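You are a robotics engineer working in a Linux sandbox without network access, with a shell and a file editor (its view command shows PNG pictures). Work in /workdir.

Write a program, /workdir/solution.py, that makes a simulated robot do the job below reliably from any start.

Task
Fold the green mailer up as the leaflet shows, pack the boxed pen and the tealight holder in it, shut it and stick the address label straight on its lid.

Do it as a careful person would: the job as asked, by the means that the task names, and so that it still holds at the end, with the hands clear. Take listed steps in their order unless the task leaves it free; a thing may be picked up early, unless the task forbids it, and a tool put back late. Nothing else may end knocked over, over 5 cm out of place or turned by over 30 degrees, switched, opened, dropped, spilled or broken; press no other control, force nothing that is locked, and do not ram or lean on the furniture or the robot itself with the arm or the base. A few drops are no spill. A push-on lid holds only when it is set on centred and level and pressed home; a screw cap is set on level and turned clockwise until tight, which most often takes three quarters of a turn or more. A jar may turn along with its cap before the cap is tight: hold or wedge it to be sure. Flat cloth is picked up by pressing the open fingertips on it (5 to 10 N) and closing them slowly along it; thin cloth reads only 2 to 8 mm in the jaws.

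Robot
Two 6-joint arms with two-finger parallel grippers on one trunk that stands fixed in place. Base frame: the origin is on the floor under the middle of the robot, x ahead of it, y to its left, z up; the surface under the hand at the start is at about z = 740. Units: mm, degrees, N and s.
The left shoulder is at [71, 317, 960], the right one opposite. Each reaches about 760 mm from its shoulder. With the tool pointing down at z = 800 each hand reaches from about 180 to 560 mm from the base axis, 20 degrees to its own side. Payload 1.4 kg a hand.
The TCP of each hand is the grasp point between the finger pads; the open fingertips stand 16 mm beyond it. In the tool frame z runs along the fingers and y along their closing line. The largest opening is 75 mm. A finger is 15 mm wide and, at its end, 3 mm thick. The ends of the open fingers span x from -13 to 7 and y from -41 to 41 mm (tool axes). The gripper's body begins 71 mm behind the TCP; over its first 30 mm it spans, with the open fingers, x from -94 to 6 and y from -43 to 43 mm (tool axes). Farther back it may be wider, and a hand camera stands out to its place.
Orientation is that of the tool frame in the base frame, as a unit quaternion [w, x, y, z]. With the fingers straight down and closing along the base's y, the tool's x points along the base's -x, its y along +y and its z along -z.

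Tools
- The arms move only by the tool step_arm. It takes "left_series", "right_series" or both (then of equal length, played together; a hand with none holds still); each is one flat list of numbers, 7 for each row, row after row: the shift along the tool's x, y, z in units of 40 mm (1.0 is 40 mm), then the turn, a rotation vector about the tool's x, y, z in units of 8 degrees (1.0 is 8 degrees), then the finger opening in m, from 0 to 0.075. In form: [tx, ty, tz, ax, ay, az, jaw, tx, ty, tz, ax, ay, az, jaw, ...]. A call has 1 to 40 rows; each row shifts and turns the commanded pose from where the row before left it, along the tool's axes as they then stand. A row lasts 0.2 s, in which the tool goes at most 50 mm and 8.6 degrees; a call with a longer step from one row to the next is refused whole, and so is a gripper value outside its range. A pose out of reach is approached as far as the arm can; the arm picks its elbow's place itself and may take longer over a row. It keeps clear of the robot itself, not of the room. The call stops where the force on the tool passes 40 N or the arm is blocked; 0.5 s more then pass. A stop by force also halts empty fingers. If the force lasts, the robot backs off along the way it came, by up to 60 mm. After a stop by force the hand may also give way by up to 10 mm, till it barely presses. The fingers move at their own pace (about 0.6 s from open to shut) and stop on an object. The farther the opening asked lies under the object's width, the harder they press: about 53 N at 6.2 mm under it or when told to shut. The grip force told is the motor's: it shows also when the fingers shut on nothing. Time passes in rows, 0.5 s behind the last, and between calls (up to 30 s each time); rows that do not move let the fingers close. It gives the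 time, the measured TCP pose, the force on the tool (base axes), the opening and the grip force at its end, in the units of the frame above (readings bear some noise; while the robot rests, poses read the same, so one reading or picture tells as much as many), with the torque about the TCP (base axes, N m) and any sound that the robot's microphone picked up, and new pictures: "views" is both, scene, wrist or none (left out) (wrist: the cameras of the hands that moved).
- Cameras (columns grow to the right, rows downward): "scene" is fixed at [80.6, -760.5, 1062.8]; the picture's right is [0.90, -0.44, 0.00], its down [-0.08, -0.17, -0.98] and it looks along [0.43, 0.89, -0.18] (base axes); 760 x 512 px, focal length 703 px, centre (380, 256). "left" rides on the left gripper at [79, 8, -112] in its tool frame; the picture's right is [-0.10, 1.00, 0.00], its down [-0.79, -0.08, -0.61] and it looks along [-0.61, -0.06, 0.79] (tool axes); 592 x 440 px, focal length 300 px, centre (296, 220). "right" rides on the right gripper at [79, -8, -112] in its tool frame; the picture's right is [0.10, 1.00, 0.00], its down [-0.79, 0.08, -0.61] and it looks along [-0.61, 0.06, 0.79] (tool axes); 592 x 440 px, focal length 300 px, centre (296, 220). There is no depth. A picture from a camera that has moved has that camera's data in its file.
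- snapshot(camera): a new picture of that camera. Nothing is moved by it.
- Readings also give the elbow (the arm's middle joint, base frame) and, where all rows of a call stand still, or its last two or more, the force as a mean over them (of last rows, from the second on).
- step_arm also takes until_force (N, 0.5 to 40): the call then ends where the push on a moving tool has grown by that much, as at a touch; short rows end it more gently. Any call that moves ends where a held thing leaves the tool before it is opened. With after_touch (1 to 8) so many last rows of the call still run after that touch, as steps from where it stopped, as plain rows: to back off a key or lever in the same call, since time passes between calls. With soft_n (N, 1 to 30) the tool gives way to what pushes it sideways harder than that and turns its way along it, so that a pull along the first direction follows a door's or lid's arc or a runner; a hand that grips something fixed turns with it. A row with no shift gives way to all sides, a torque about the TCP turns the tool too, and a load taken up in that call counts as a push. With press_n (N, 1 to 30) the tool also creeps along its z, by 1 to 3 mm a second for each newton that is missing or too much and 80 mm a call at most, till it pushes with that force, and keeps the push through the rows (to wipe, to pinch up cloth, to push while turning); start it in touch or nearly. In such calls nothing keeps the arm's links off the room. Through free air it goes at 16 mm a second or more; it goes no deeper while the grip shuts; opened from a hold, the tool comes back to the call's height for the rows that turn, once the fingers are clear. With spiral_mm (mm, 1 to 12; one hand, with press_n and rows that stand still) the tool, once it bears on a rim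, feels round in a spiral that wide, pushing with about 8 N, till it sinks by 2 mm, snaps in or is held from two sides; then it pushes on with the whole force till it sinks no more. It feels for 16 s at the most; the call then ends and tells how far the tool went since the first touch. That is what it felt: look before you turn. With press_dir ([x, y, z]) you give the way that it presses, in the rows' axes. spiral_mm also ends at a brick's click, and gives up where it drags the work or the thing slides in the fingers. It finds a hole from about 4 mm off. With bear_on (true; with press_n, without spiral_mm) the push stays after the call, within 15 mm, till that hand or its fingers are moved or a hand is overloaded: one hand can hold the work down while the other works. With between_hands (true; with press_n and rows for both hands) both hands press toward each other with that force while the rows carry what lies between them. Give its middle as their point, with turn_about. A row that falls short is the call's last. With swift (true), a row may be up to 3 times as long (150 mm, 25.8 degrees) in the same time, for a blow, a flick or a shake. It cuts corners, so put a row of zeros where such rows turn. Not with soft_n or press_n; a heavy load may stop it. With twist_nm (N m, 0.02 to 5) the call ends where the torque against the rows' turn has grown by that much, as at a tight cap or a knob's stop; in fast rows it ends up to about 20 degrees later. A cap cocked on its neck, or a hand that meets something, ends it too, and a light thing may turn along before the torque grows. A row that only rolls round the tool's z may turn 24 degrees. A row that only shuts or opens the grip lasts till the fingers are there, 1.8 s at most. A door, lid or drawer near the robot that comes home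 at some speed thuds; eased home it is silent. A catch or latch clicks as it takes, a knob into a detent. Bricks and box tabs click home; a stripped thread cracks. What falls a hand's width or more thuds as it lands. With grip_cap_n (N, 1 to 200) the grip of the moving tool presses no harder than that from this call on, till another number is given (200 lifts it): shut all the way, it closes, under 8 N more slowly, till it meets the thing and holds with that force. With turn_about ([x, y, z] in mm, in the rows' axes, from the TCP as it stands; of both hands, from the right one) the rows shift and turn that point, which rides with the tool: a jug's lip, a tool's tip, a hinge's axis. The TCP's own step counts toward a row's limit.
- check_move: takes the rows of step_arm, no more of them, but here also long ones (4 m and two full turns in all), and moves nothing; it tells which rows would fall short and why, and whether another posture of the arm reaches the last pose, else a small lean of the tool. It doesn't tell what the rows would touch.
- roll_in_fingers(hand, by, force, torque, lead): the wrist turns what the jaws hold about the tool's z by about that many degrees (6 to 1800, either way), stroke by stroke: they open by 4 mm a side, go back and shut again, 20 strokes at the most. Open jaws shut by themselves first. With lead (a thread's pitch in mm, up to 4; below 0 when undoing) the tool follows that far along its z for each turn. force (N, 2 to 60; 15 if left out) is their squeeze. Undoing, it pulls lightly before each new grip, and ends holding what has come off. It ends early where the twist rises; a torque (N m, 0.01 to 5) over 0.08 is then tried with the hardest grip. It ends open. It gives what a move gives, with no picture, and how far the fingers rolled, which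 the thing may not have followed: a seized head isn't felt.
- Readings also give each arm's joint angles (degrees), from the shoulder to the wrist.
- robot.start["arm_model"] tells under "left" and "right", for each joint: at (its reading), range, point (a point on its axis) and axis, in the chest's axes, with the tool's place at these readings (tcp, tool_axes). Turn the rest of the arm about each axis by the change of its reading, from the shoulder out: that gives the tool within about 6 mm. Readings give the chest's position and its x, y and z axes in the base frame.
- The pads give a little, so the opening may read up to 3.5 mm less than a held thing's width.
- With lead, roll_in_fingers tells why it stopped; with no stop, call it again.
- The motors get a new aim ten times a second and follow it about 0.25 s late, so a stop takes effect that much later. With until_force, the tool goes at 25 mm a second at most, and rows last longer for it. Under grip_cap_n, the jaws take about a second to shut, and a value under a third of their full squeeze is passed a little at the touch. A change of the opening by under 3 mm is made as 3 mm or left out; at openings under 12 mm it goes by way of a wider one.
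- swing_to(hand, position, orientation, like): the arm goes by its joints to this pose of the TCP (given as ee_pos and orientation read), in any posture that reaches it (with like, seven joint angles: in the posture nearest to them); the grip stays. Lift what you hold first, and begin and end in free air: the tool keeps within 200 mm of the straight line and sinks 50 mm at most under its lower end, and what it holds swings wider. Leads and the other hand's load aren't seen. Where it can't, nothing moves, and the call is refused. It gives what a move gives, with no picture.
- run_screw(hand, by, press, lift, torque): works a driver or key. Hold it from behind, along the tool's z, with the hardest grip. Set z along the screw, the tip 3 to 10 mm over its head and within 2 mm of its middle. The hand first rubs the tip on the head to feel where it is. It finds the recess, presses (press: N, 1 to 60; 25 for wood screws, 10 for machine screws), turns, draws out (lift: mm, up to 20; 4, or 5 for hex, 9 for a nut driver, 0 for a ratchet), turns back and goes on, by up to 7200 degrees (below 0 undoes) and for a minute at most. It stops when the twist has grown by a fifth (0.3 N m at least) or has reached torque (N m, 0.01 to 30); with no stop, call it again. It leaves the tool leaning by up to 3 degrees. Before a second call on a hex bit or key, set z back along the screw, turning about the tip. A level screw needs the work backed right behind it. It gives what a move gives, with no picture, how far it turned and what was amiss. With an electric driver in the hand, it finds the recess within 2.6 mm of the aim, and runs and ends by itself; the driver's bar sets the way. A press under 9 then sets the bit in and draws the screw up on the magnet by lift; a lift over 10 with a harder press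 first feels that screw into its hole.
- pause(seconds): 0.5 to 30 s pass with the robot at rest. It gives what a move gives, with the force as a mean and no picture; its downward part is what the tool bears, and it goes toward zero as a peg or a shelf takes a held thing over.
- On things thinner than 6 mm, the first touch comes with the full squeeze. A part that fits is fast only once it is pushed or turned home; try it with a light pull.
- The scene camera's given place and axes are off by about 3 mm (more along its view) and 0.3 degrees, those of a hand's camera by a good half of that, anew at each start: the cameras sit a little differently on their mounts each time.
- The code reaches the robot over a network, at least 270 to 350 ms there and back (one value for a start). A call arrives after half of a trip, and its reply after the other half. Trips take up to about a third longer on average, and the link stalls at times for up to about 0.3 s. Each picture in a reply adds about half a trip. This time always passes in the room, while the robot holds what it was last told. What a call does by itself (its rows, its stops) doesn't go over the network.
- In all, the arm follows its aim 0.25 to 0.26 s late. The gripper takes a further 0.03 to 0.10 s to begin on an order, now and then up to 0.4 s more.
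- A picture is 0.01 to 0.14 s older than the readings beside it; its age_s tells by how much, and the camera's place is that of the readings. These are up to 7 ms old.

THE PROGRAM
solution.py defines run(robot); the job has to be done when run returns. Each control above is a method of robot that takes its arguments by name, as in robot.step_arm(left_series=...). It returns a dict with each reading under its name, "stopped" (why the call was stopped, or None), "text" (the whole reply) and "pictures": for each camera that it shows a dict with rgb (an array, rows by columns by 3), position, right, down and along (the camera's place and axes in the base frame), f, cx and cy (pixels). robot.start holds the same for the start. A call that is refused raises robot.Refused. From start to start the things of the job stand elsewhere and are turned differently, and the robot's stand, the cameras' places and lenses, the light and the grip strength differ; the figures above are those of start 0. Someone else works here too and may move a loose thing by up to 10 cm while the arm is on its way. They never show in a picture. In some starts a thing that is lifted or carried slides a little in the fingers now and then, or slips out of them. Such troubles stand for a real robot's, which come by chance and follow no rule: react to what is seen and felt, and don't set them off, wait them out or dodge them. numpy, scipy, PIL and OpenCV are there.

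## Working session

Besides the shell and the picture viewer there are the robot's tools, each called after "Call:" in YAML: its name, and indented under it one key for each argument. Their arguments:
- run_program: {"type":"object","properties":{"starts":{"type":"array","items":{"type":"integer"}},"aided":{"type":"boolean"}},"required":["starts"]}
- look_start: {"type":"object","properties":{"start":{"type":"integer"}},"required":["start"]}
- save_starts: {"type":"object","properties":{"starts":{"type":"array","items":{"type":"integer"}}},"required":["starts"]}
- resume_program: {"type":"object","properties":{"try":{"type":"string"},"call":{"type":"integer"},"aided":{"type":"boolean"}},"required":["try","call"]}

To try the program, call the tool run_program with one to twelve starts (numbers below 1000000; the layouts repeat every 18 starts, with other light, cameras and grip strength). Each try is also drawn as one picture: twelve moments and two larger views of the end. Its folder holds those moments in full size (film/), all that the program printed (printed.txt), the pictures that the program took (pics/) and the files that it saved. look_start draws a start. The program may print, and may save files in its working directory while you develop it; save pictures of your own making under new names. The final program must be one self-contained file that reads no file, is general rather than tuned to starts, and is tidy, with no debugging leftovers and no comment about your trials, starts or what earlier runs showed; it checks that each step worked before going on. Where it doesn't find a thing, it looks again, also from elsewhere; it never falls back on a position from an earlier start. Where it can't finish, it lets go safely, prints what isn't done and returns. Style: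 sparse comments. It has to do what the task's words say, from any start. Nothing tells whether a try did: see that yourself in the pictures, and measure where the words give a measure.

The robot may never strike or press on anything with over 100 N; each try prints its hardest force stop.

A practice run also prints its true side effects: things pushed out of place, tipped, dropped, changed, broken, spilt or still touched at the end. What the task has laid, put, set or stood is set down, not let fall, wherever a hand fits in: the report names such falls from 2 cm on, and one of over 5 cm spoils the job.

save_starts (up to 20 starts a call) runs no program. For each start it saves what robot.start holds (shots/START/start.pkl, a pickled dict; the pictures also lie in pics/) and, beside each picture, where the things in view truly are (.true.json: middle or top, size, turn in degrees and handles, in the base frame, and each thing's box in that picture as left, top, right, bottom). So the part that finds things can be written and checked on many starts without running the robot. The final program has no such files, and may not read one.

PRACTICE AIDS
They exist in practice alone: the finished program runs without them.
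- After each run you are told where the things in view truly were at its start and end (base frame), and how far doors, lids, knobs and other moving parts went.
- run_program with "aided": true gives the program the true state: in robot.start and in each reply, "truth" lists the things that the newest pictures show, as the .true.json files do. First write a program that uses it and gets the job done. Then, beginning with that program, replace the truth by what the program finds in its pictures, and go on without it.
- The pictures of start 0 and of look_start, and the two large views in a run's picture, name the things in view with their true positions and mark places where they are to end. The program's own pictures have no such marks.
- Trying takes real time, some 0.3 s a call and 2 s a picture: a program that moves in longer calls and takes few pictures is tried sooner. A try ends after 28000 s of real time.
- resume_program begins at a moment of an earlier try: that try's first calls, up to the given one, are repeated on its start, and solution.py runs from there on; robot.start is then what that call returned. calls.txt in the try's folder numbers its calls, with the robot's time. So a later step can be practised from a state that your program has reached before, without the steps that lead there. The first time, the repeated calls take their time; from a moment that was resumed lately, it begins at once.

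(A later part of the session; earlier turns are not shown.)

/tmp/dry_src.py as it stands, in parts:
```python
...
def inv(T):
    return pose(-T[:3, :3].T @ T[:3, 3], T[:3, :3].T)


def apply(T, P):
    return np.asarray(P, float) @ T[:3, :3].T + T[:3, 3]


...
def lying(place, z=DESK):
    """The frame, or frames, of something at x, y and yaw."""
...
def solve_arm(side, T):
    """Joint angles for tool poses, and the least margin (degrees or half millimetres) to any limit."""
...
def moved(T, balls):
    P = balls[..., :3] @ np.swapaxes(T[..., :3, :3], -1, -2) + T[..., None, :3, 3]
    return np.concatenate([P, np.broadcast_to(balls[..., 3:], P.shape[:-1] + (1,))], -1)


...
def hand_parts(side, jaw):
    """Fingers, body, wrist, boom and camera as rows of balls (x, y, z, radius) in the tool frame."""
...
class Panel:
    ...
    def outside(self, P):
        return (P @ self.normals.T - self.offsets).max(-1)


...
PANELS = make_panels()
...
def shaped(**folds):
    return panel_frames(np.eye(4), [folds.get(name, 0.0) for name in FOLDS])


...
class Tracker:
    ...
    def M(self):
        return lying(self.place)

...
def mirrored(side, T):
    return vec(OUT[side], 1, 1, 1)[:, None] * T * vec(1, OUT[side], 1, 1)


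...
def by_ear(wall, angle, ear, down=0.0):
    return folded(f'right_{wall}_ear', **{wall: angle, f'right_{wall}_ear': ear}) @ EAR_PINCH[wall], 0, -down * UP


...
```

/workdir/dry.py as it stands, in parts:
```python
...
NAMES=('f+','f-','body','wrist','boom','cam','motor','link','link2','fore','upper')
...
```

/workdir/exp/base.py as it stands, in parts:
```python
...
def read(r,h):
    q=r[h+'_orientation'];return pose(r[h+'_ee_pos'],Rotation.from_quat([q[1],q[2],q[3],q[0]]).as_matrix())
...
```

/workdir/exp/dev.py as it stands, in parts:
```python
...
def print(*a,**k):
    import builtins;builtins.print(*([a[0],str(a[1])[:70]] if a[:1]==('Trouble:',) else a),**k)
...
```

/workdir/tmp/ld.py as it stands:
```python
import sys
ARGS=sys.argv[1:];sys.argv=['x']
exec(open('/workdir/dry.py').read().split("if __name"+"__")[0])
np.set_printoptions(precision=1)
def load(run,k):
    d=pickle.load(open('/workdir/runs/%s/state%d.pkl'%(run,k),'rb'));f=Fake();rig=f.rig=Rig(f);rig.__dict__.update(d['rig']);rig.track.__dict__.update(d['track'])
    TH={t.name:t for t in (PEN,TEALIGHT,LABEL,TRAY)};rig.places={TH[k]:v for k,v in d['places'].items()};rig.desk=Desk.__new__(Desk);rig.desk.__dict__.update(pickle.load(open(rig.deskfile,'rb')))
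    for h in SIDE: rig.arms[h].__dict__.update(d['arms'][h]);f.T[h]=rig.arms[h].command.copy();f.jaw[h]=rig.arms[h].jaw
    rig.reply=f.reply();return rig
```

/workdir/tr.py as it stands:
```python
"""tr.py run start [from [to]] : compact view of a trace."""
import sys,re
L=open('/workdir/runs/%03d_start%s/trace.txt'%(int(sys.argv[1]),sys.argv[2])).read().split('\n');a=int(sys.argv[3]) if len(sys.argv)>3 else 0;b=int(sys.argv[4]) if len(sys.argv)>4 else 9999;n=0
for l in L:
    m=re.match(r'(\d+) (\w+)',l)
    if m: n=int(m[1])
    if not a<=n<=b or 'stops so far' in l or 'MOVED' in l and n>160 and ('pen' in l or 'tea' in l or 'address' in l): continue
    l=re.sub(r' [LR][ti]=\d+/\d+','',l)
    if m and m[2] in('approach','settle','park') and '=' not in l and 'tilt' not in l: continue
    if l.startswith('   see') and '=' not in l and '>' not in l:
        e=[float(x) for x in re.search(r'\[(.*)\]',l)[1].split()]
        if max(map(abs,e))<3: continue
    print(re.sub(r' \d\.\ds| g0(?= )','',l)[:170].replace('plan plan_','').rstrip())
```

```bash
cd /workdir && cp -r src old/src_run098 && python3 tr.py 98 10 48 112
```

```text
48 let_go:1043 L e -1,-1,-4 F -1,-5,0 g30 dM -4,-6,-2 Lbe=-7 back=68 Lo=0 Lfe=1
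   see raise_back:1626 err [-1.3  6.6 -0.2]
== raise the back wall done: call 48 t 185
   plan plan:1455 left 6.7 477,-112,-81 way 0
   plan plan:1456 left 10.6 386,-27,-100 way 0
   plan plan:1455 right 98.2 420,-187,-60 way 0
   plan plan:1456 right 14.7 446,-26,-90 way 0
   see approach:1346 err [-0.8  6.1  0.1]
50 take_ear:1573 R e 0,-4,-4 F 0,0,12 dM 1,-6,0
   see approach:1346 err [-0.3  3.9  0. ]
52 take_ear:1581 L e 1,-3,-1 F -4,-1,-1 g50 dM -1,-4,1
53 take_ear:1582 L e -7,-2,-11 F 5,6,0 g50 dM -1,-4,1 Lfe=37
54 take_ear:1583 L e 0,1,0 F 0,-1,0 g50 dM -1,-4,1 Lfe=14
   see take_ear:1584 err [ 1.8  3.6 -0.9]
   see approach:1346 err [ 2.9  2.5 -0.9] L>2,2,3
56 take_ear:1587 L e 1,0,1 F -2,-1,5 g30 dM -3,-3,1
59 take_ear:1589 L e -1,0,-2 F -1,0,0 g30 dM -3,-3,1
60 take_ear:1590 L e 0,-1,-2 F -4,-1,4 g30 dM -3,-3,1 Lfe=39
61 take_ear:1591 L e -1,-1,-1 F 0,1,0 g2 dM -2,-3,0
62 take_ear:1594 R e -2,-2,-1 F -1,1,-1 dM -2,-3,0
   plan turn_wall:1608 left 10.8 380,-27,-100 way 0
64 turn_wall:1610 L e 2,6,0 F -1,-5,4 g2 dM -47,35,-11 tilt 2 front=53 back=65 Lfe=18
65 turn_wall:1610 L e 1,4,-1 F 1,1,2 g2 dM -32,17,-9 front=87 Lfe=-6
66 turn_wall:1610 L e 4,7,-2 F 2,0,6 g2 dM -13,4,-3 tilt 4 Lbe=-2 front=126 Lo=3 Lfe=-12
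   see raise_front:1640 err [ 3.   4.3 -0.7] L>-9,-11,0
69 approach:1345 R e 2,0,-2 F 1,0,1 dM -3,-4,1 tilt 3
   see approach:1346 err [ 4.   5.8 -0.2]
70 raise_front:1643 R e 15,-11,-20 F 0,-1,6 dM 3,-2,5 Lo=0 Lfe=-6
71 let_go:1043 L e 0,1,1 F 1,-2,-1 g36 dM 43,2,13 front=85 back=62 Lfe=0
72 press:1165 R e 27,-19,-30 F 2,-5,6 dM 46,1,14 front=94
73 press:1165 R e 26,-16,-29 F 1,-2,7 dM 46,1,14 front=104
74 press:1165 R e 25,-19,-24 F 3,-2,15 dM 46,1,14
75 press:1165 R e 25,-22,-20 F 4,-4,20 dM 46,1,14 front=106
76 press:1165 R e 24,-24,-16 F 4,-2,26 dM 46,1,14
77 raise_front:1646 R e 0,0,0 F 0,2,-1 dM 54,3,16 front=74
   see raise_front:1648 err [ 3.1  4.5 -0.7] Rfe=-4/0 L>3,-6,0 R>-17,-63,0
TROUBLE @78 the front wall did not stay up raise_front:1650
79 let_go:1043 L e 0,0,0 F -1,1,0 g60 dM -3,-5,1
80 let_go:1043 R e -1,-1,0 F -2,4,-1 g25 dM -3,-5,1
   see review:1360 err [ 7.7  4.3 -0.8] Rt=-6/0 back=66/61 Lo=-11/0 Lfe=-5/0
85 review:1359 R e -1,-1,-1 F 1,-1,-1 g75 dM -8,-4,1
   see review:1360 err [10.7  4.5 -0.6] Rt=-6/0 Rbe=11/-1 front=69/74 back=70/61 Lo=-13/0 lid=-9/0
   plan plan:1455 left 20.2 373,-27,-98 way 2
   plan plan:1456 left 13.4 427,-40,-98 way 0
   plan plan:1455 right 20.8 427,-27,-90 way 2
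   plan plan:1456 right 8.9 427,-27,-90 way 0
   see approach:1346 err [ 7.7  3.9 -1.1] Rt=-7/0 Rbe=5/-1 back=66/61 Lo=-10/0 lid=-4/0
88 take_hold:1430 L e -2,1,2 F -3,0,1 g45 dM -8,-4,1
89 take_hold:1431 L e 1,0,2 F 0,3,0 g2 dM -6,-4,1 Lbe=0 back=65
   see take_hold:1432 err [ 6.5  2.7 -0.6] Rt=-8/0 Lo=-7/0
90 carry:1444 L e 0,2,2 F 0,0,0 g2 dM -32,0,-5
   see carry:1446 err [ 7.2  2.7 -1.2] Rt=-9/0 Lo=-5/0
91 arrange:1467 L e 0,2,1 F 0,0,1 g35 dM -7,-3,1
92 arrange:1468 L e 0,-3,-3 F 2,-7,1 g45 dM -7,-3,1
   see arrange:1469 err [ 7.2  3.  -1.1] Rt=-9/0
   see approach:1346 err [ 7.8  2.3 -1.1] Rt=-11/0
  ! 95 stopped in row 2 (right hand): the force on the tool passed its limit at 46 N (the readings are from after the stop); the commande FL [-0.2, -0.9, -0.5] FR [-0.4,
95 take_hold:1430 R e 0,0,0 F 3,0,8 g35 dM -8,-2,1
TROUBLE @95 stopped in row 2 (right hand): the force on the tool passed  raise_front:1638 turn_wall:1604 take_hold:1430 move:1157
  MOVED 96 address label 1,-18,8
  MOVED 96 label feeder 1,-18,9
96 let_go:1043 R e -8,7,-3 F -8,3,-6 g59 dM -8,-2,1
  MOVED 97 address label 4,9,-8
  MOVED 97 label feeder 2,4,-9
   see review:1360 err [ 7.4  2.5 -1.1] Rt=-12/0 Rfe=-5/0 front=124/73 Lfe=-6/0
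100 review:1359 R e -1,-2,-2 F 3,-2,-2 g75 dM -7,-3,1
   see review:1360 err [ 9.5  1.9 -1.1] Ro=-4/0 Rt=-5/0 Rfe=-5/0 Rbe=6/-1 front=128/73 Lfe=-10/0
== raise the front wall done: call 101 t 370
   plan plan:1455 left 10.7 394,-54,-100 way 1
   plan plan:1455 right 29.0 387,-7,-90 way 1
   see approach:1346 err [ 8.8  1.7 -0.9] Rt=-7/0 Rfe=-9/0 Rbe=7/-1 front=130/73 Lfe=-8/0
103 take_hold:1430 R e 1,-1,-1 F 0,1,2 g35 dM -9,-2,1
104 take_hold:1431 R e 1,-2,-2 F 2,-1,1 dM -9,-2,1
   see take_hold:1432 err [ 9.4  1.6 -0.9] Rt=-8/0 Rfe=-9/0 Rbe=7/-1 front=130/73 Lfe=-8/0
TROUBLE @104 the right hand has not got the wall first_side:1801 arrange:1465 take_hold:1433 check_hold:1171
105 let_go:1043 R e 2,1,-1 F -1,-1,-2 g25 dM -9,-2,1
   see review:1360 err [ 8.3  1.8 -1.1] Rt=-11/0 Rfe=-11/0 front=130/73 Lfe=-8/0
109 review:1359 R e -1,0,0 F 5,-6,-2 g75 dM -8,-2,1
   see review:1360 err [ 9.7  1.4 -1.1] Rt=-6/0 Rfe=-11/0 Rbe=6/-1 front=135/73 Rw=8/0 Lfe=-12/0
   plan plan:1455 left 10.7 394,-54,-100 way 1
   plan plan:1455 right 29.0 387,-7,-90 way 1
   see approach:1346 err [ 9.4  1.3 -0.9] Rt=-7/0 Rfe=-11/0 Rbe=5/-1 front=134/73 Lfe=-11/0
112 take_hold:1430 R e 0,0,-1 F 3,-3,1 g35 dM -9,-1,1
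```

```bash
cd /workdir && grep -h "raise_front:1643" runs/098_start*/trace.txt | cut -c1-100; grep -h -B3 "raise_front:1643" runs/098_start*/trace.txt | grep "see approach"; cat sees.py; python3 tr.py 98 1 119 150
```

```text
72 raise_front:1643 L e -6,-5,-10 F -5,-9,10 g0 dM 9,-7,0 front=131
70 raise_front:1643 R e 15,-11,-20 F 0,-1,6 g0 dM 3,-2,5 Lo=0 Lfe=-6
91 raise_front:1643 L e -6,-6,-8 F 1,-3,9 g0 dM 0,1,0 Lbe=-10 Lfe=0 front=130
119 raise_front:1643 L e -5,-6,-8 F 1,-2,8 g0 dM -2,2,-1 front=129 Lfe=0 Lt=1
100 raise_front:1643 R e 4,-7,-7 F 3,-5,10 g0 dM 1,-1,0 front=129
84 raise_front:1643 R e 6,-5,-8 F 4,-8,12 g0 dM 0,2,1 front=130
104 raise_front:1643 R e 4,-8,-9 F 0,-3,11 g0 dM -1,2,0 front=131
109 raise_front:1643 L e -3,-5,-4 F -2,-6,10 g0 dM 0,3,0 front=130
66 raise_front:1643 L e -3,-7,-8 F 0,-5,9 g0 dM -1,-1,-1 front=130 Lfe=0
87 raise_front:1643 L e -2,-5,-4 F 0,-1,10 g0 dM 1,0,0 front=129
122 raise_front:1643 L e -5,-6,-9 F -1,-5,10 g0 dM 1,3,0 front=130
103 raise_front:1643 R e 5,-5,-9 F 1,-3,11 g0 dM -2,4,2 front=129 Rbe=-9
   see approach:1346 0.2s err [-7.5  5.7 -0.8] Lfe=-8/0
   see approach:1346 0.1s err [ 4.   5.8 -0.2]
   see approach:1346 0.2s err [ 1.  -0.7  0.3]
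   see approach:1346 0.2s err [ 3.  -2.7 -0.3] Rfe=-15/-9
   see approach:1346 0.2s err [-1.5  1.3  0.2]
   see approach:1346 0.2s err [ 0.7 -1.1 -0.3]
   see approach:1346 0.2s err [ 1.6 -0.7 -0.1] Rfe=21/0
   see approach:1346 0.1s err [ 0.2 -3.1 -0.5]
   see approach:1346 0.2s err [ 2.2  0.8 -0.1]
   see approach:1346 0.1s err [-0.8 -0.6  0.2]
   see approach:1346 0.1s err [-0.6 -3.9 -0.5] Rfe=-12/-7
   see approach:1346 0.2s err [ 2.5 -2.3 -0.5]
"""sees.py [-p] run_start[:call]... : replays the logged looks offline; -p draws them to /tmp/m.png"""
import sys,pickle,os,time,glob
src='\n\n'.join(open('/workdir/src/'+f).read() for f in sorted(os.listdir('/workdir/src')) if f.endswith('.py'));open('/tmp/see_src.py','w').write(src)
exec(compile(src,'/tmp/see_src.py','exec'))
np.set_printoptions(precision=0,suppress=True,linewidth=200)
ABBR=lambda n:n if '_' not in n else ''.join(w[0] for w in n.split('_')).capitalize()
THINGS={t.name:t for t in (PEN,TEALIGHT,LABEL,TRAY)}
def records(d):
    with open('/workdir/runs/%s/sees.pkl'%d,'rb') as f:
        while True:
            try: yield pickle.load(f)
            except EOFError: return
class NoRobot:
    def __init__(s,r): s.start=r
    def snapshot(s,camera): return {'pictures':{}}
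def restore(e):
    r=dict(e['reply']);r['pictures']={c:{**p,'rgb':cv2.imdecode(p['rgb'],1)} for c,p in r['pictures'].items()}
    rig=Rig(NoRobot(r));rig.track.__dict__.update(copy.deepcopy(e['track']));rig.places={THINGS[k]:v for k,v in e.get('places',{}).items()};keep=rig.views;rig.seen=[]
    def views():
        if not rig.seen: rig.seen=keep()
        return rig.seen
    rig.views=views;return rig
def draw(v,rig,e):
    im=np.uint8(np.clip(v.rgb[...,::-1]*(0.6+0.4*v.screened[...,None])*1.25,0,255)).copy();E=Outline(v,panel_frames(rig.track.base,rig.track.x[ANGLES]));m,f=E.measure(np.full(len(E.P),2.5))
    for p,g,l in zip(E.px,f,E.line): cv2.circle(im,tuple(np.int32(p+.5)),2 if l else 1,(255,255,0) if g else (0,0,255),-1)
    cv2.putText(im,'%d %s %.2f'%(e['n'],v.name,rig.track.share),(5,20),0,.6,(0,255,255),2);return cv2.resize(im,(592,440)) if v.name!='scene' else im[30:470,84:676]
def check(arg,P=False,ALL=False):
    d,_,ns=arg.partition(':');r,s=d.split('_');d='%03d_start%s'%(int(r),s);ns=[int(n) for n in ns.split(',')] if ns else None;out=[];tiles=[];bad=cnt=0;t0=time.process_time()
    for e in records(d):
        if ns and e['n'] not in ns or e['true'] is None: continue
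        e.setdefault('places',pickle.load(open('/workdir/runs/%s/state1.pkl'%d,'rb'))['places']);rig=restore(e);before=rig.track.place-e['true'];msg=''
        try: see(rig,*e['a'],**e['k'])
        except Failed as x: msg=str(x)
        err=rig.track.place-e['true'];cnt+=1
        off=['%s=%.0f/%d'%(ABBR(n),rig.track.angle(n),v) for n,v in e['ang'].items() if abs(rig.track.angle(n)-v)>=(7 if n in('front','back','lid','tuck') else 10)]
        wrong=np.linalg.norm(err*vec(1,1,2))>5 or off or msg;bad+=bool(wrong)
        if wrong or ns or ALL: out.append(' '.join(map(str,(arg.split(':')[0],e['n'],e['where'].split(':')[0],before,'->',err,*off,''.join(v.name[0] for v in rig.seen),'%.2f'%rig.track.share,msg))))
        if P:
            for v,T in zip(rig.seen,rig.track.cameras): v.T=T;tiles.append(draw(v,rig,e))
    return out,tiles,bad,cnt,time.process_time()-t0
if __name__=='__main__':
    from multiprocessing import Pool
    A=[a for a in sys.argv[1:] if a[0]!='-'];R=Pool(2).starmap(check,[(a,'-p' in sys.argv,'-a' in sys.argv) for a in A]);tiles=sum((r[1] for r in R),[])
    for r in R: print(*r[0],sep='\n',end='\n' if r[0] else '')
    print('bad %d of %d, %.2fs each'%(sum(r[2] for r in R),sum(r[3] for r in R),sum(r[4] for r in R)/max(1,sum(r[3] for r in R))))
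    if tiles:
        c=3 if len(tiles)>4 or len(tiles)==3 else 2;tiles+=[tiles[0]*0]*(-len(tiles)%c);cv2.imwrite('/tmp/m.png',np.vstack([np.hstack(tiles[i:i+c]) for i in range(0,len(tiles),c)]))
119 let_go:1043 L e 0,0,1 F -2,-2,-3 g30 dM 6,-2,1
== fold the first side wall done: call 119 t 428
   see approach:1346 err [-5.8  2.  -1. ]
122 take_hold:1430 L e 2,-1,-1 F 0,-1,1 g35 dM 6,-2,1
123 take_hold:1431 L e 1,-1,-2 F 1,1,0 g9 dM 6,-2,0
   see take_hold:1432 err [-6.   0.9 -0.1] Rt=-3/1
   plan second_side:1826 right 9.3 420,73,-82 way 0
124 carry:1444 L e 0,-1,-1 F 1,1,2 g9 dM 1,118,20
   see carry:1446 err [-4.5  2.1 -0.8]
125 second_side:1827 L e -1,-2,-2 F 1,1,11 g9 dM 4,-2,1
   see approach:1346 err [-4.4  2.3 -0.8]
127 push_ears:1748 R e -1,0,-1 F 1,2,2 dM 4,-2,1
128 push_ears:1749 R e 0,13,11 F 2,-4,-1 dM 4,-1,1 Rbe=172 Rw=-2
129 push_ears:1750 R e -1,0,-1 F 0,2,-2 dM 4,-1,1 Rbe=89
   see push_ears:1751 err [-3.8  1.3 -0.8]
   see approach:1346 err [-4.   1.8 -0.9]
131 push_ears:1748 R e -1,-1,0 F 3,-3,2 dM 4,-3,1
132 push_ears:1749 R e -5,-11,-3 F 2,-1,2 dM 5,-1,1 Rfe=172
133 push_ears:1750 R e 0,0,-1 F 0,3,-2 dM 5,-1,1 Rfe=91
   see push_ears:1751 err [-3.9  1.3 -0.9] Rfe=-1/91
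   see approach:1346 err [-4.2  1.9 -0.9] Rfe=-2/91
135 push_ears:1748 R e -1,0,-1 F 1,0,2 dM 4,-2,1
136 push_ears:1749 R e -5,-12,-3 F 2,2,0 dM 4,-2,1 Rfe=172
137 push_ears:1750 R e -1,-1,-1 F -1,-2,-4 dM 4,-2,1 Rfe=95
   see push_ears:1751 err [-3.6  1.8 -0.9] Rfe=-1/95
   see approach:1346 err [-4.   2.5 -1. ] Rfe=-2/95
139 push_ears:1748 R e -1,0,-1 F 1,0,2 dM 4,-2,0
140 push_ears:1749 R e -4,-11,-3 F 2,3,0 dM 5,-2,1 Rfe=172
141 push_ears:1750 R e 0,-2,-2 F -1,4,-4 dM 5,-2,1 Rfe=98
   see push_ears:1751 err [-4.2  1.9 -0.9] Rfe=-1/98
TROUBLE @141 an ear does not stay in second_side:1829 push_ears:1745
142 let_go:1043 L e 1,-2,-1 F 1,1,-1 g34 dM 4,-2,1
143 let_go:1043 R e 0,1,0 F 1,6,-1 g25 dM 4,-2,1
146 review:1359 L e 1,0,-1 F -2,-1,0 g75 dM 4,-2,1
   see review:1360 err [-3.7  2.3 -1.1] Rfe=-2/98
   see review:1360 err [-3.4  2.4 -1. ] Rfe=-3/98 Rbe=151/89
   see approach:1346 err [-3.4  1.9 -0.9] Rfe=-3/98 Rbe=150/89
```

```bash
cd /workdir && rm -f /tmp/m.png; python3 sees.py -p 98_1:133,147 98_10:100 | cut -c1-200
```

```text
98_1 133 push_ears [-5.  1. -1.] -> [-4.  1. -1.] Rfe=-1/91 srl 0.75 
98_10 100 review [ 7.  3. -1.] -> [10.  2. -1.] Ri=17/0 front=128/73 sr 0.80 
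bad 2 of 2, 2.46s each
```

View /tmp/m.png

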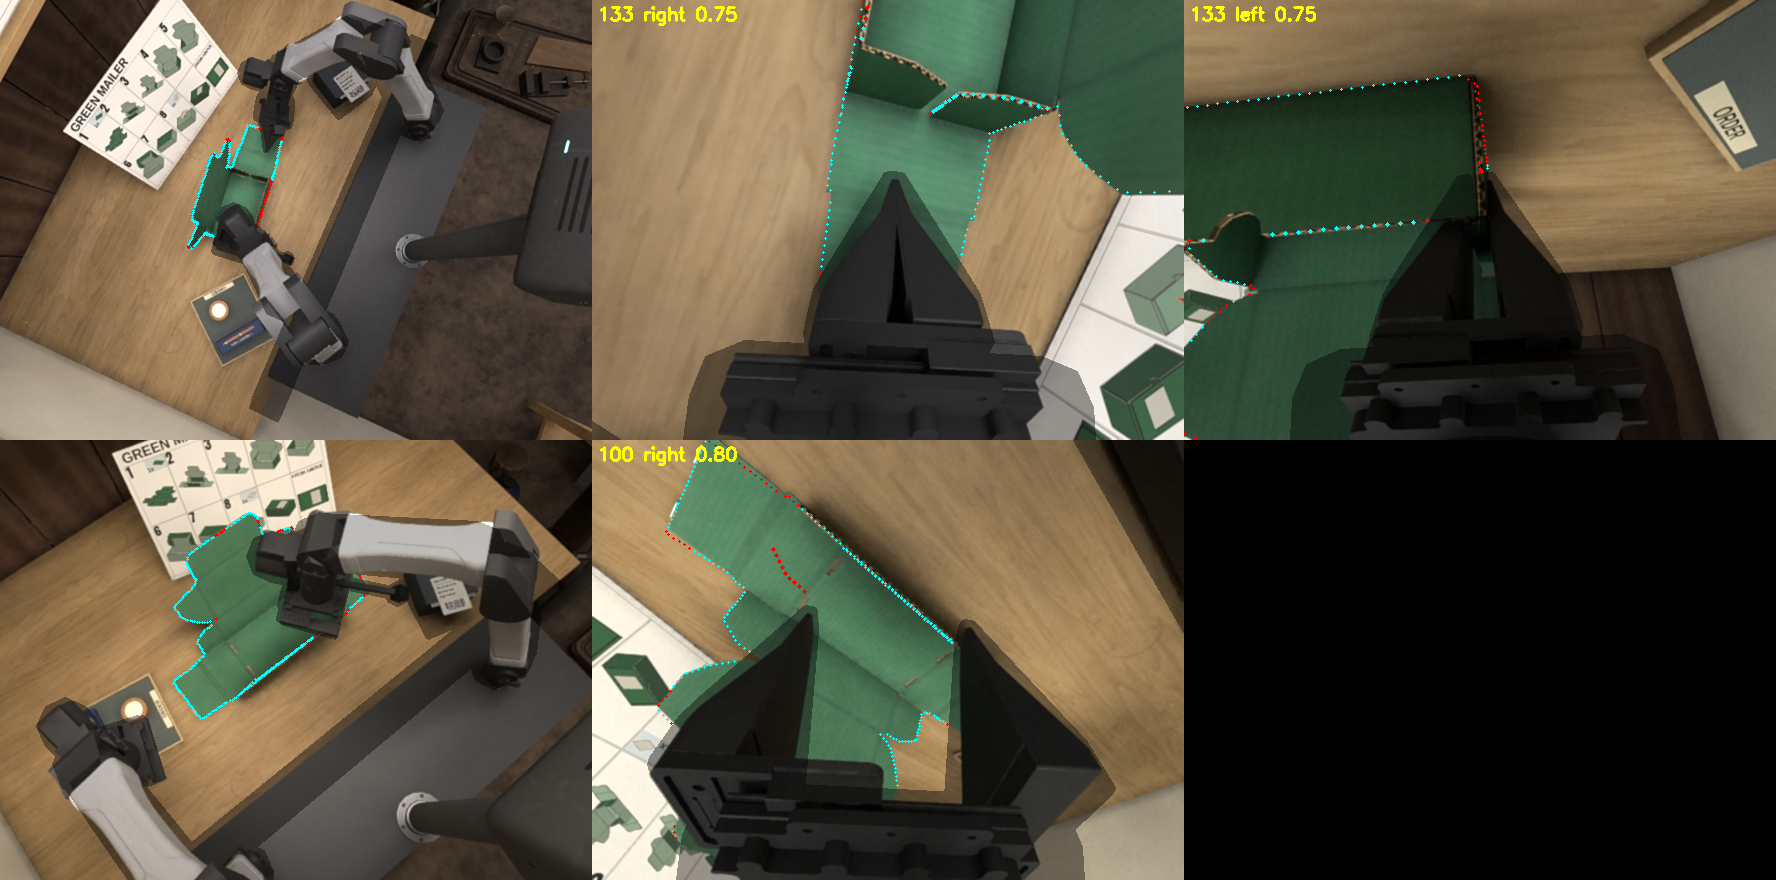

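```bash
cd /workdir && rm -f /tmp/m.png; python3 sees.py -p 98_10:68,69 | cut -c1-200;  python3 tr.py 98 6 239 296 | cut -c1-150 | grep -v "see app" | tail -42
```

```text
98_10 68 raise_front [-7. 14. -1.] -> [ 3.  4. -1.] sr 0.95 
98_10 69 approach [ 3.  4. -1.] -> [ 4.  6. -0.] sr 0.90 
bad 2 of 2, 0.27s each
240 take_label:2214 R e 2,-2,0 F -2,0,0 g28 dM -2,-1,0  lab(471,-66,75 y15 t0)
241 take_label:2221 R e -2,1,-2 F -1,-1,2 g28 dM -2,-1,0  lab(471,-66,75 y15 t0)
244 take_label:2223 R e 3,0,1 F 8,3,-2 g28 dM -2,-1,0  lab(471,-66,75 y15 t0)
245 take_label:2229 R e 0,3,1 F 2,1,-1 dM -2,-1,0  lab(470,-70,143 y29 t50)
246 stick_label:2264 R e -1,-1,0 F 1,1,0 dM -2,-1,0  lab(9,7,123 y12 t40)
248 stick_label:2267 R e -2,-1,-1 F 0,0,1 dM -1,-1,0  lab(8,5,111 y13 t42)
   grasp [ 25.3 -27.9  22.5] [ 30.  -24.5  18.5] [22.5 45.  15. ]
253 stick_label:2267 R e 2,1,2 F -1,3,-2 dM -1,-1,0  lab(19,14,115 y7 t38)
   grasp [ 30.  -24.5  18.5] [ 27.  -27.7  17.5] [22.5 45.  15. ]
256 stick_label:2270 R e 1,0,-1 F 1,-1,1 dM -1,-1,0  lab(16,9,106 y8 t41)
259 stick_label:2273 R e 0,1,3 F 0,0,2 dM -1,-1,0  lab(17,0,80 y0 t3)
260 stick_label:2275 L e 1,0,-1 F 0,0,1 dM -1,-1,0  lab(17,0,80 y0 t3)
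261 stick_label:2276 L e 0,-2,-1 F 1,1,7 dM -2,-1,-1  lab(18,0,79 y0 t2)
262 stick_label:2277 R e 1,1,0 F 0,1,-1 g14 dM -2,-1,-1  lab(19,-3,71 y0 t2)
263 stick_label:2278 L e 1,-1,1 F -7,-8,-2 dM -2,-1,-1  lab(19,-3,71 y0 t2)
266 label:2299 L e -1,0,-3 F 1,0,2 dM -2,-1,0  lab(19,-3,71 y0 t2)
267 label:2301 L e -1,-3,-1 F 1,1,-2 dM -2,-1,0  lab(19,-3,70 y0 t2)
269 label:2301 L e 0,-1,0 F 3,2,-1 dM -2,-1,0  lab(18,-3,70 y0 t2)
  ! 270 stopped in row 21 (left hand): the force on the tool passed its limit at 40 N (the readings are from after the stop); the commande FL [1.2, -0
270 label:2301 L e 0,0,0 F 1,1,1 dM -2,-1,0  lab(18,-3,70 y0 t2)
TROUBLE @270 stopped in row 21 (left hand): the force on the tool passed  label:2301 move:1034 play:1009
271 let_go:1043 L e 0,0,-3 F 3,3,0 g25 dM -2,-1,0
273 review:1359 L e 1,2,-1 F -2,-2,-2 g75 dM -2,-1,0
   see review:1360 err [ 1.   0.6 -0.3] Lw=95/103
   see review:1360 err [ 2.1  2.4 -0.3] Lw=95/103
278 label:2299 L e 2,0,-1 F -1,-1,0 dM -2,-1,0  lab(18,-3,70 y0 t2)
279 label:2301 L e -1,-1,-2 F -3,-2,-2 dM -2,-1,0  lab(18,-3,70 y0 t2)
281 label:2301 L e -2,-3,-1 F -3,-2,-2 dM -3,0,0  lab(19,-2,70 y0 t2)
  ! 282 stopped in row 12 (left hand): the force on the tool passed its limit at 40 N (the readings are from after the stop); the commande FL [2.5, -1
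282 label:2301 L e 0,0,0 F 2,2,1 dM -3,0,0  lab(19,-2,70 y0 t2)
TROUBLE @282 stopped in row 12 (left hand): the force on the tool passed  label:2301 move:1034 play:1009
283 let_go:1043 L e 0,0,-2 F 0,0,-1 g25 dM -1,2,0
285 review:1359 L e 0,0,0 F -5,-5,-3 g75 dM -1,2,0
   see review:1360 err [ 1.6 -0.3 -0.2] Lw=95/103
   see review:1360 err [ 2.7  1.7 -0.1] Lw=95/103
290 label:2299 L e 1,0,-3 F 2,3,1 dM -2,1,0  lab(19,-2,70 y0 t2)
291 label:2301 L e -1,1,-2 F -1,-1,-1 dM -2,1,0 Ri=98 lab(19,-2,70 y0 t2)
293 label:2301 L e 0,2,-1 F -3,-3,-2 dM -2,1,0  lab(18,-2,70 y0 t2)
295 label:2301 L e 0,1,0 F 8,7,-1 dM -2,1,0  lab(18,-2,70 y0 t2)
296 label:2302 L e -3,1,1 F -9,-10,-5 dM -2,1,0  lab(18,-2,70 y0 t2)
== stick on the label done: call 296 t 922
```

View /tmp/m.png

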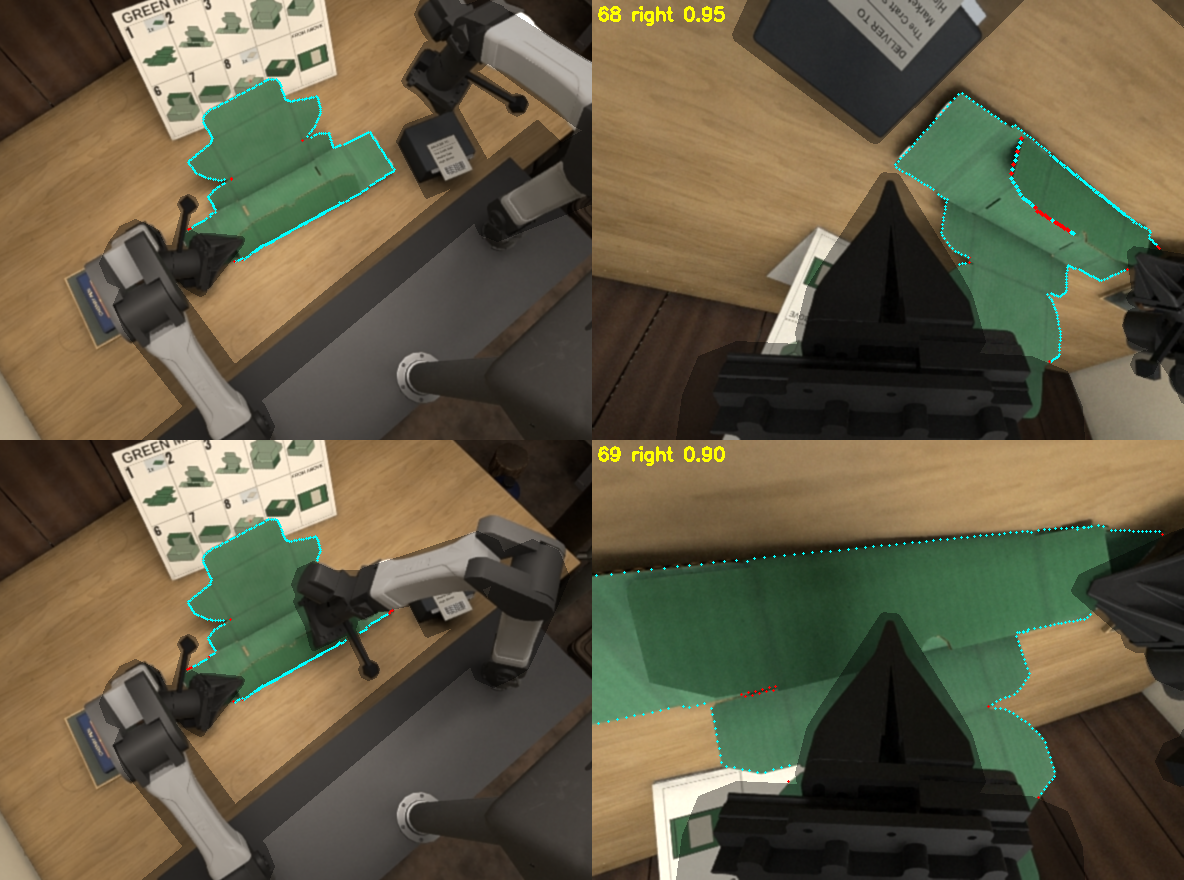

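```bash
cd /workdir && cat > /tmp/t8.py <<'E'
exec(open("/workdir/tmp/ld.py").read())
for a,e in ((130,-12),(135,-15),(135,-25),(140,-15),(140,-25),(140,-35),(145,-35),(150,-40)):
    T,j,_=by_ear('front',a,e);P=[moved(T,p) for p in hand_parts('right',2)];fr=shaped(front=a,back=66,right_front_ear=e)
    o=[]
    for n,p in zip(NAMES,P):
        rows=[]
        for panel,F in zip(PANELS,fr):
            if panel.name in('right_front_ear','front'): continue
            Q=apply(inv(F),p[:,:3]);rows.append(((np.hypot(np.maximum(panel.outside(Q),0),Q[:,2]-1.3)-1.3-p[:,3]).min(),panel.name))
        d,nm=min(rows);o.append('%s %.0f %s z%.0f'%(n,d,nm[-8:],(p[:,2]-p[:,3]).min()))
    print(a,e,'axis',T[:3,2]*10,'|',' | '.join(o))
for s in (10,3,6,7,9,11,12,14,16,1,2,4):
    rig=load('098_start%d'%s,3);L=[l for l in open('/workdir/runs/098_start%d/trace.txt'%s) if 'plan turn_wall' in l][-1].split();side=L[2];M=lying(eval(L[4]))
    print(s,side,L[3],L[4],[int(solve_arm(side,M@mirrored(side,by_ear('front',a,e)[0]))[1]) for a,e in ((130,-12),(135,-18),(140,-25),(140,-35),(145,-35))])
E
python3 /tmp/t8.py
```

```text
130 -12 axis [-7.7 -2.7 -5.8] | f+ 18 ht_inner z20 | f- 36 ht_outer z36 | body 21 ht_inner z17 | wrist 57 ht_inner z59 | boom 77 ght_wing z111 | cam 67 ght_wing z152
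135 -15 axis [-7.6 -2.9 -5.8] | f+ 22 ht_inner z25 | f- 36 ht_outer z38 | body 24 ht_inner z21 | wrist 60 ht_inner z62 | boom 65 ght_wing z111 | cam 55 ght_wing z145
135 -25 axis [-7.1 -2.  -6.7] | f+ 37 ht_outer z39 | f- 40 ht_outer z42 | body 41 ht_inner z41 | wrist 78 ht_inner z81 | boom 74 ght_wing z129 | cam 64 ght_wing z155
140 -15 axis [-7.6 -3.4 -5.5] | f+ 22 ht_inner z24 | f- 34 ht_outer z36 | body 22 ht_inner z19 | wrist 56 ht_inner z58 | boom 50 ght_wing z106 | cam 40 ght_wing z134
140 -25 axis [-7.1 -2.6 -6.5] | f+ 35 ht_outer z37 | f- 38 ht_outer z41 | body 41 ht_inner z41 | wrist 76 ht_inner z79 | boom 58 ght_wing z125 | cam 48 ght_wing z145
140 -35 axis [-6.5 -1.8 -7.4] | f+ 39 ht_outer z42 | f- 42 ht_outer z45 | body 61 ht_inner z62 | wrist 95 ht_inner z97 | boom 66 ght_wing z143 | cam 56 ght_wing z155
145 -35 axis [-6.5 -2.5 -7.2] | f+ 37 ht_outer z40 | f- 41 ht_outer z43 | body 61 ht_inner z63 | wrist 93 ht_inner z96 | boom 49 ght_wing z140 | cam 39 ght_wing z144
150 -40 axis [-6.  -2.8 -7.5] | f+ 38 ht_outer z40 | f- 41 ht_outer z44 | body 72 ht_inner z74 | wrist 101 ht_inner z103 | boom 36 ght_wing z144 | cam 26 ght_wing z137
10 left 10.8 380,-27,-100 [15, 5, -6, -21, -21]
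3 right 7.4 454,-47,-92 [14, 4, -6, -21, -21]
6 right 27.1 333,-73,-102 [14, 4, -8, -27, -26]
7 right 6.5 373,-27,-85 [20, 10, -1, -16, -16]
9 left 5.5 373,80,-85 [21, 11, 0, -16, -16]
11 right 7.7 367,-46,-88 [21, 11, 0, -15, -16]
12 right 11.1 367,-14,-82 [21, 11, 0, -15, -15]
14 left 14.5 380,-53,-102 [12, 2, -8, -24, -23]
16 left 8.1 374,120,-80 [25, 15, 3, -11, -12]
1 right 10.1 467,-34,-92 [11, 2, -9, -24, -24]
2 left 14.6 420,160,-72 [21, 11, 0, -15, -16]
4 right 8.0 413,27,-82 [13, 3, -8, -23, -23]
```

```bash
cd /workdir && for s in 4 16 2; do grep -A9 "raise_front:1643" runs/098_start$s/trace.txt | cut -c1-110; done
```

```text
66 raise_front:1643 L e -3,-7,-8 F 0,-5,9 g0 dM -1,-1,-1 front=130 Lfe=0
67 let_go:1043 R e -1,3,0 F -1,-4,-1 g35 dM -1,-1,-1 front=134 Rfe=-1
68 press:1165 L e -6,-18,-11 F -2,-6,13 g0 dM -1,-1,-1 front=139 Rfe=-5 Lfe=-5
69 press:1165 L e -6,-21,-7 F -4,-8,20 g0 dM -1,-1,-1 front=143 Rfe=-12 Lfe=-12
70 press:1165 L e -5,-23,-3 F -4,-6,22 g0 dM -1,-1,-1 front=146 Rfe=-20 Lfe=-19
71 press:1165 L e -5,-24,0 F -5,-6,27 g0 dM -1,-1,-1 front=148 Rfe=-26 Lfe=-25
72 press:1165 L e -5,-28,0 F -6,-6,29 g0 dM -1,-1,-1 front=150 Rfe=-31 Lfe=-31
73 raise_front:1646 L e 1,1,-1 F 1,2,1 g0 dM 28,-1,-6 front=87 Rfe=-9 Lfe=-14 back=63
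   see raise_front:1648 0.9s err [ 2.1 -0.   0.3] L>7,-32,0 R>1,-11,0
== raise the front wall done: call 74 t 265
84 raise_front:1643 R e 6,-5,-8 F 4,-8,12 g0 dM 0,2,1 front=130
85 let_go:1043 L e 0,0,1 F 1,0,0 g35 dM 0,2,1 Rfe=-3 front=137 Lfe=-6
86 press:1165 R e 7,-13,-9 F 0,-2,14 g0 dM 0,2,1 Rfe=-9 front=141 Lfe=-10
87 press:1165 R e 7,-16,-5 F 3,-4,20 g0 dM 0,2,1 Rfe=-17 front=145 Lfe=-18
88 press:1165 R e 4,-20,-1 F 6,-7,24 g0 dM 0,2,1 Rfe=-25 front=148 Lfe=-26
89 press:1165 R e 5,-21,2 F 6,-7,26 g0 dM 0,2,1 Rfe=-30 front=150 Lfe=-31
90 press:1165 R e 5,-23,2 F 6,-4,28 g0 dM 0,2,1 Rfe=-38 front=152 Lfe=-39
91 raise_front:1646 R e 1,-2,0 F -3,4,0 g0 dM 12,7,4 Rfe=-21 front=89 Lfe=-21
   see raise_front:1648 1.1s err [ 0.7 -1.2 -0.4] R>-3,-16,0
== raise the front wall done: call 92 t 327
104 raise_front:1643 R e 4,-8,-9 F 0,-3,11 g0 dM -1,2,0 front=131
105 let_go:1043 L e 0,0,1 F 1,-4,-1 g35 dM -1,2,0 front=137 Rfe=-3 Lfe=-6
106 press:1165 R e 5,-17,-12 F 2,-6,14 g0 dM -1,2,0 front=141 Rfe=-8 Lfe=-9
107 press:1165 R e 5,-20,-7 F 3,-9,17 g0 dM -1,2,0 front=144 Rfe=-15 Lfe=-16
108 press:1165 R e 5,-22,-3 F 5,-9,21 g0 dM -1,2,0 front=147 Rfe=-22 Lfe=-23
109 press:1165 R e 4,-24,1 F 4,-6,24 g0 dM -1,2,0 front=149 Rfe=-27 Lfe=-28
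110 press:1165 R e 2,-26,4 F 4,-7,29 g0 dM -1,2,0 front=150 Rfe=-32 Lfe=-32
111 raise_front:1646 R e 3,-1,-2 F -2,6,0 g0 dM 14,7,4 front=88 Rfe=-15 Lfe=-13
   see raise_front:1648 1.0s err [1.2 0.  0.4] R>-6,-19,0
== raise the front wall done: call 112 t 382
```

```bash
cd /workdir && A=$(for s in 3 6 7 9 10 11 12 14 16 1 2 4; do echo -n "98_$s "; done); time python3 sees.py $A > /tmp/base.txt; tail -1 /tmp/base.txt; grep -v "^98_1 \|^98_10 " /tmp/base.txt | grep "=" | grep -v approach | cut -c1-150 | sed -E 's/\[[^]]*\] -> //' | head -50
```

```text
bad 172 of 854, 0.33s each
98_3 186 latch [ 2. -7. -0.] Ro=11/89 Rt=0/78 Ri=5/97 sr 0.50 
98_9 180 latch [ 1. -2.  1.] Lt=-3/77 Lo=5/89 Li=6/103 sl 0.46 
98_11 171 latch [ 3.  2. -0.] Li=4/99 Lt=-2/79 Lo=6/89 sl 0.54 
98_12 180 push_ears [ 4.  0. -1.] Lfe=-1/89 srl 0.86 
98_14 70 review [-1.  2.  1.] Lbe=-11/-22 sl 0.89 
98_14 180 latch [-2. -6.  0.] Ro=12/89 Rt=-2/69 Ri=4/109 sr 0.50 
98_16 163 latch [ 1.  2. -0.] Lo=10/89 Li=5/101 Lt=-2/77 sl 0.54 
98_2 102 raise_front [ 0. -2.  0.] Rfe=21/0 sr 0.93 
98_4 44 carry [-0.  5.  0.] Lw=0/-12 sl 0.83 
98_4 45 carry [-0.  6.  1.] Lw=0/-13 sl 0.81 
98_4 217 close_lid [ 4. -0. -0.] lid=100/91 srl 0.89 
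real	2m29.680s
user	4m40.993s
sys	0m1.656s
```

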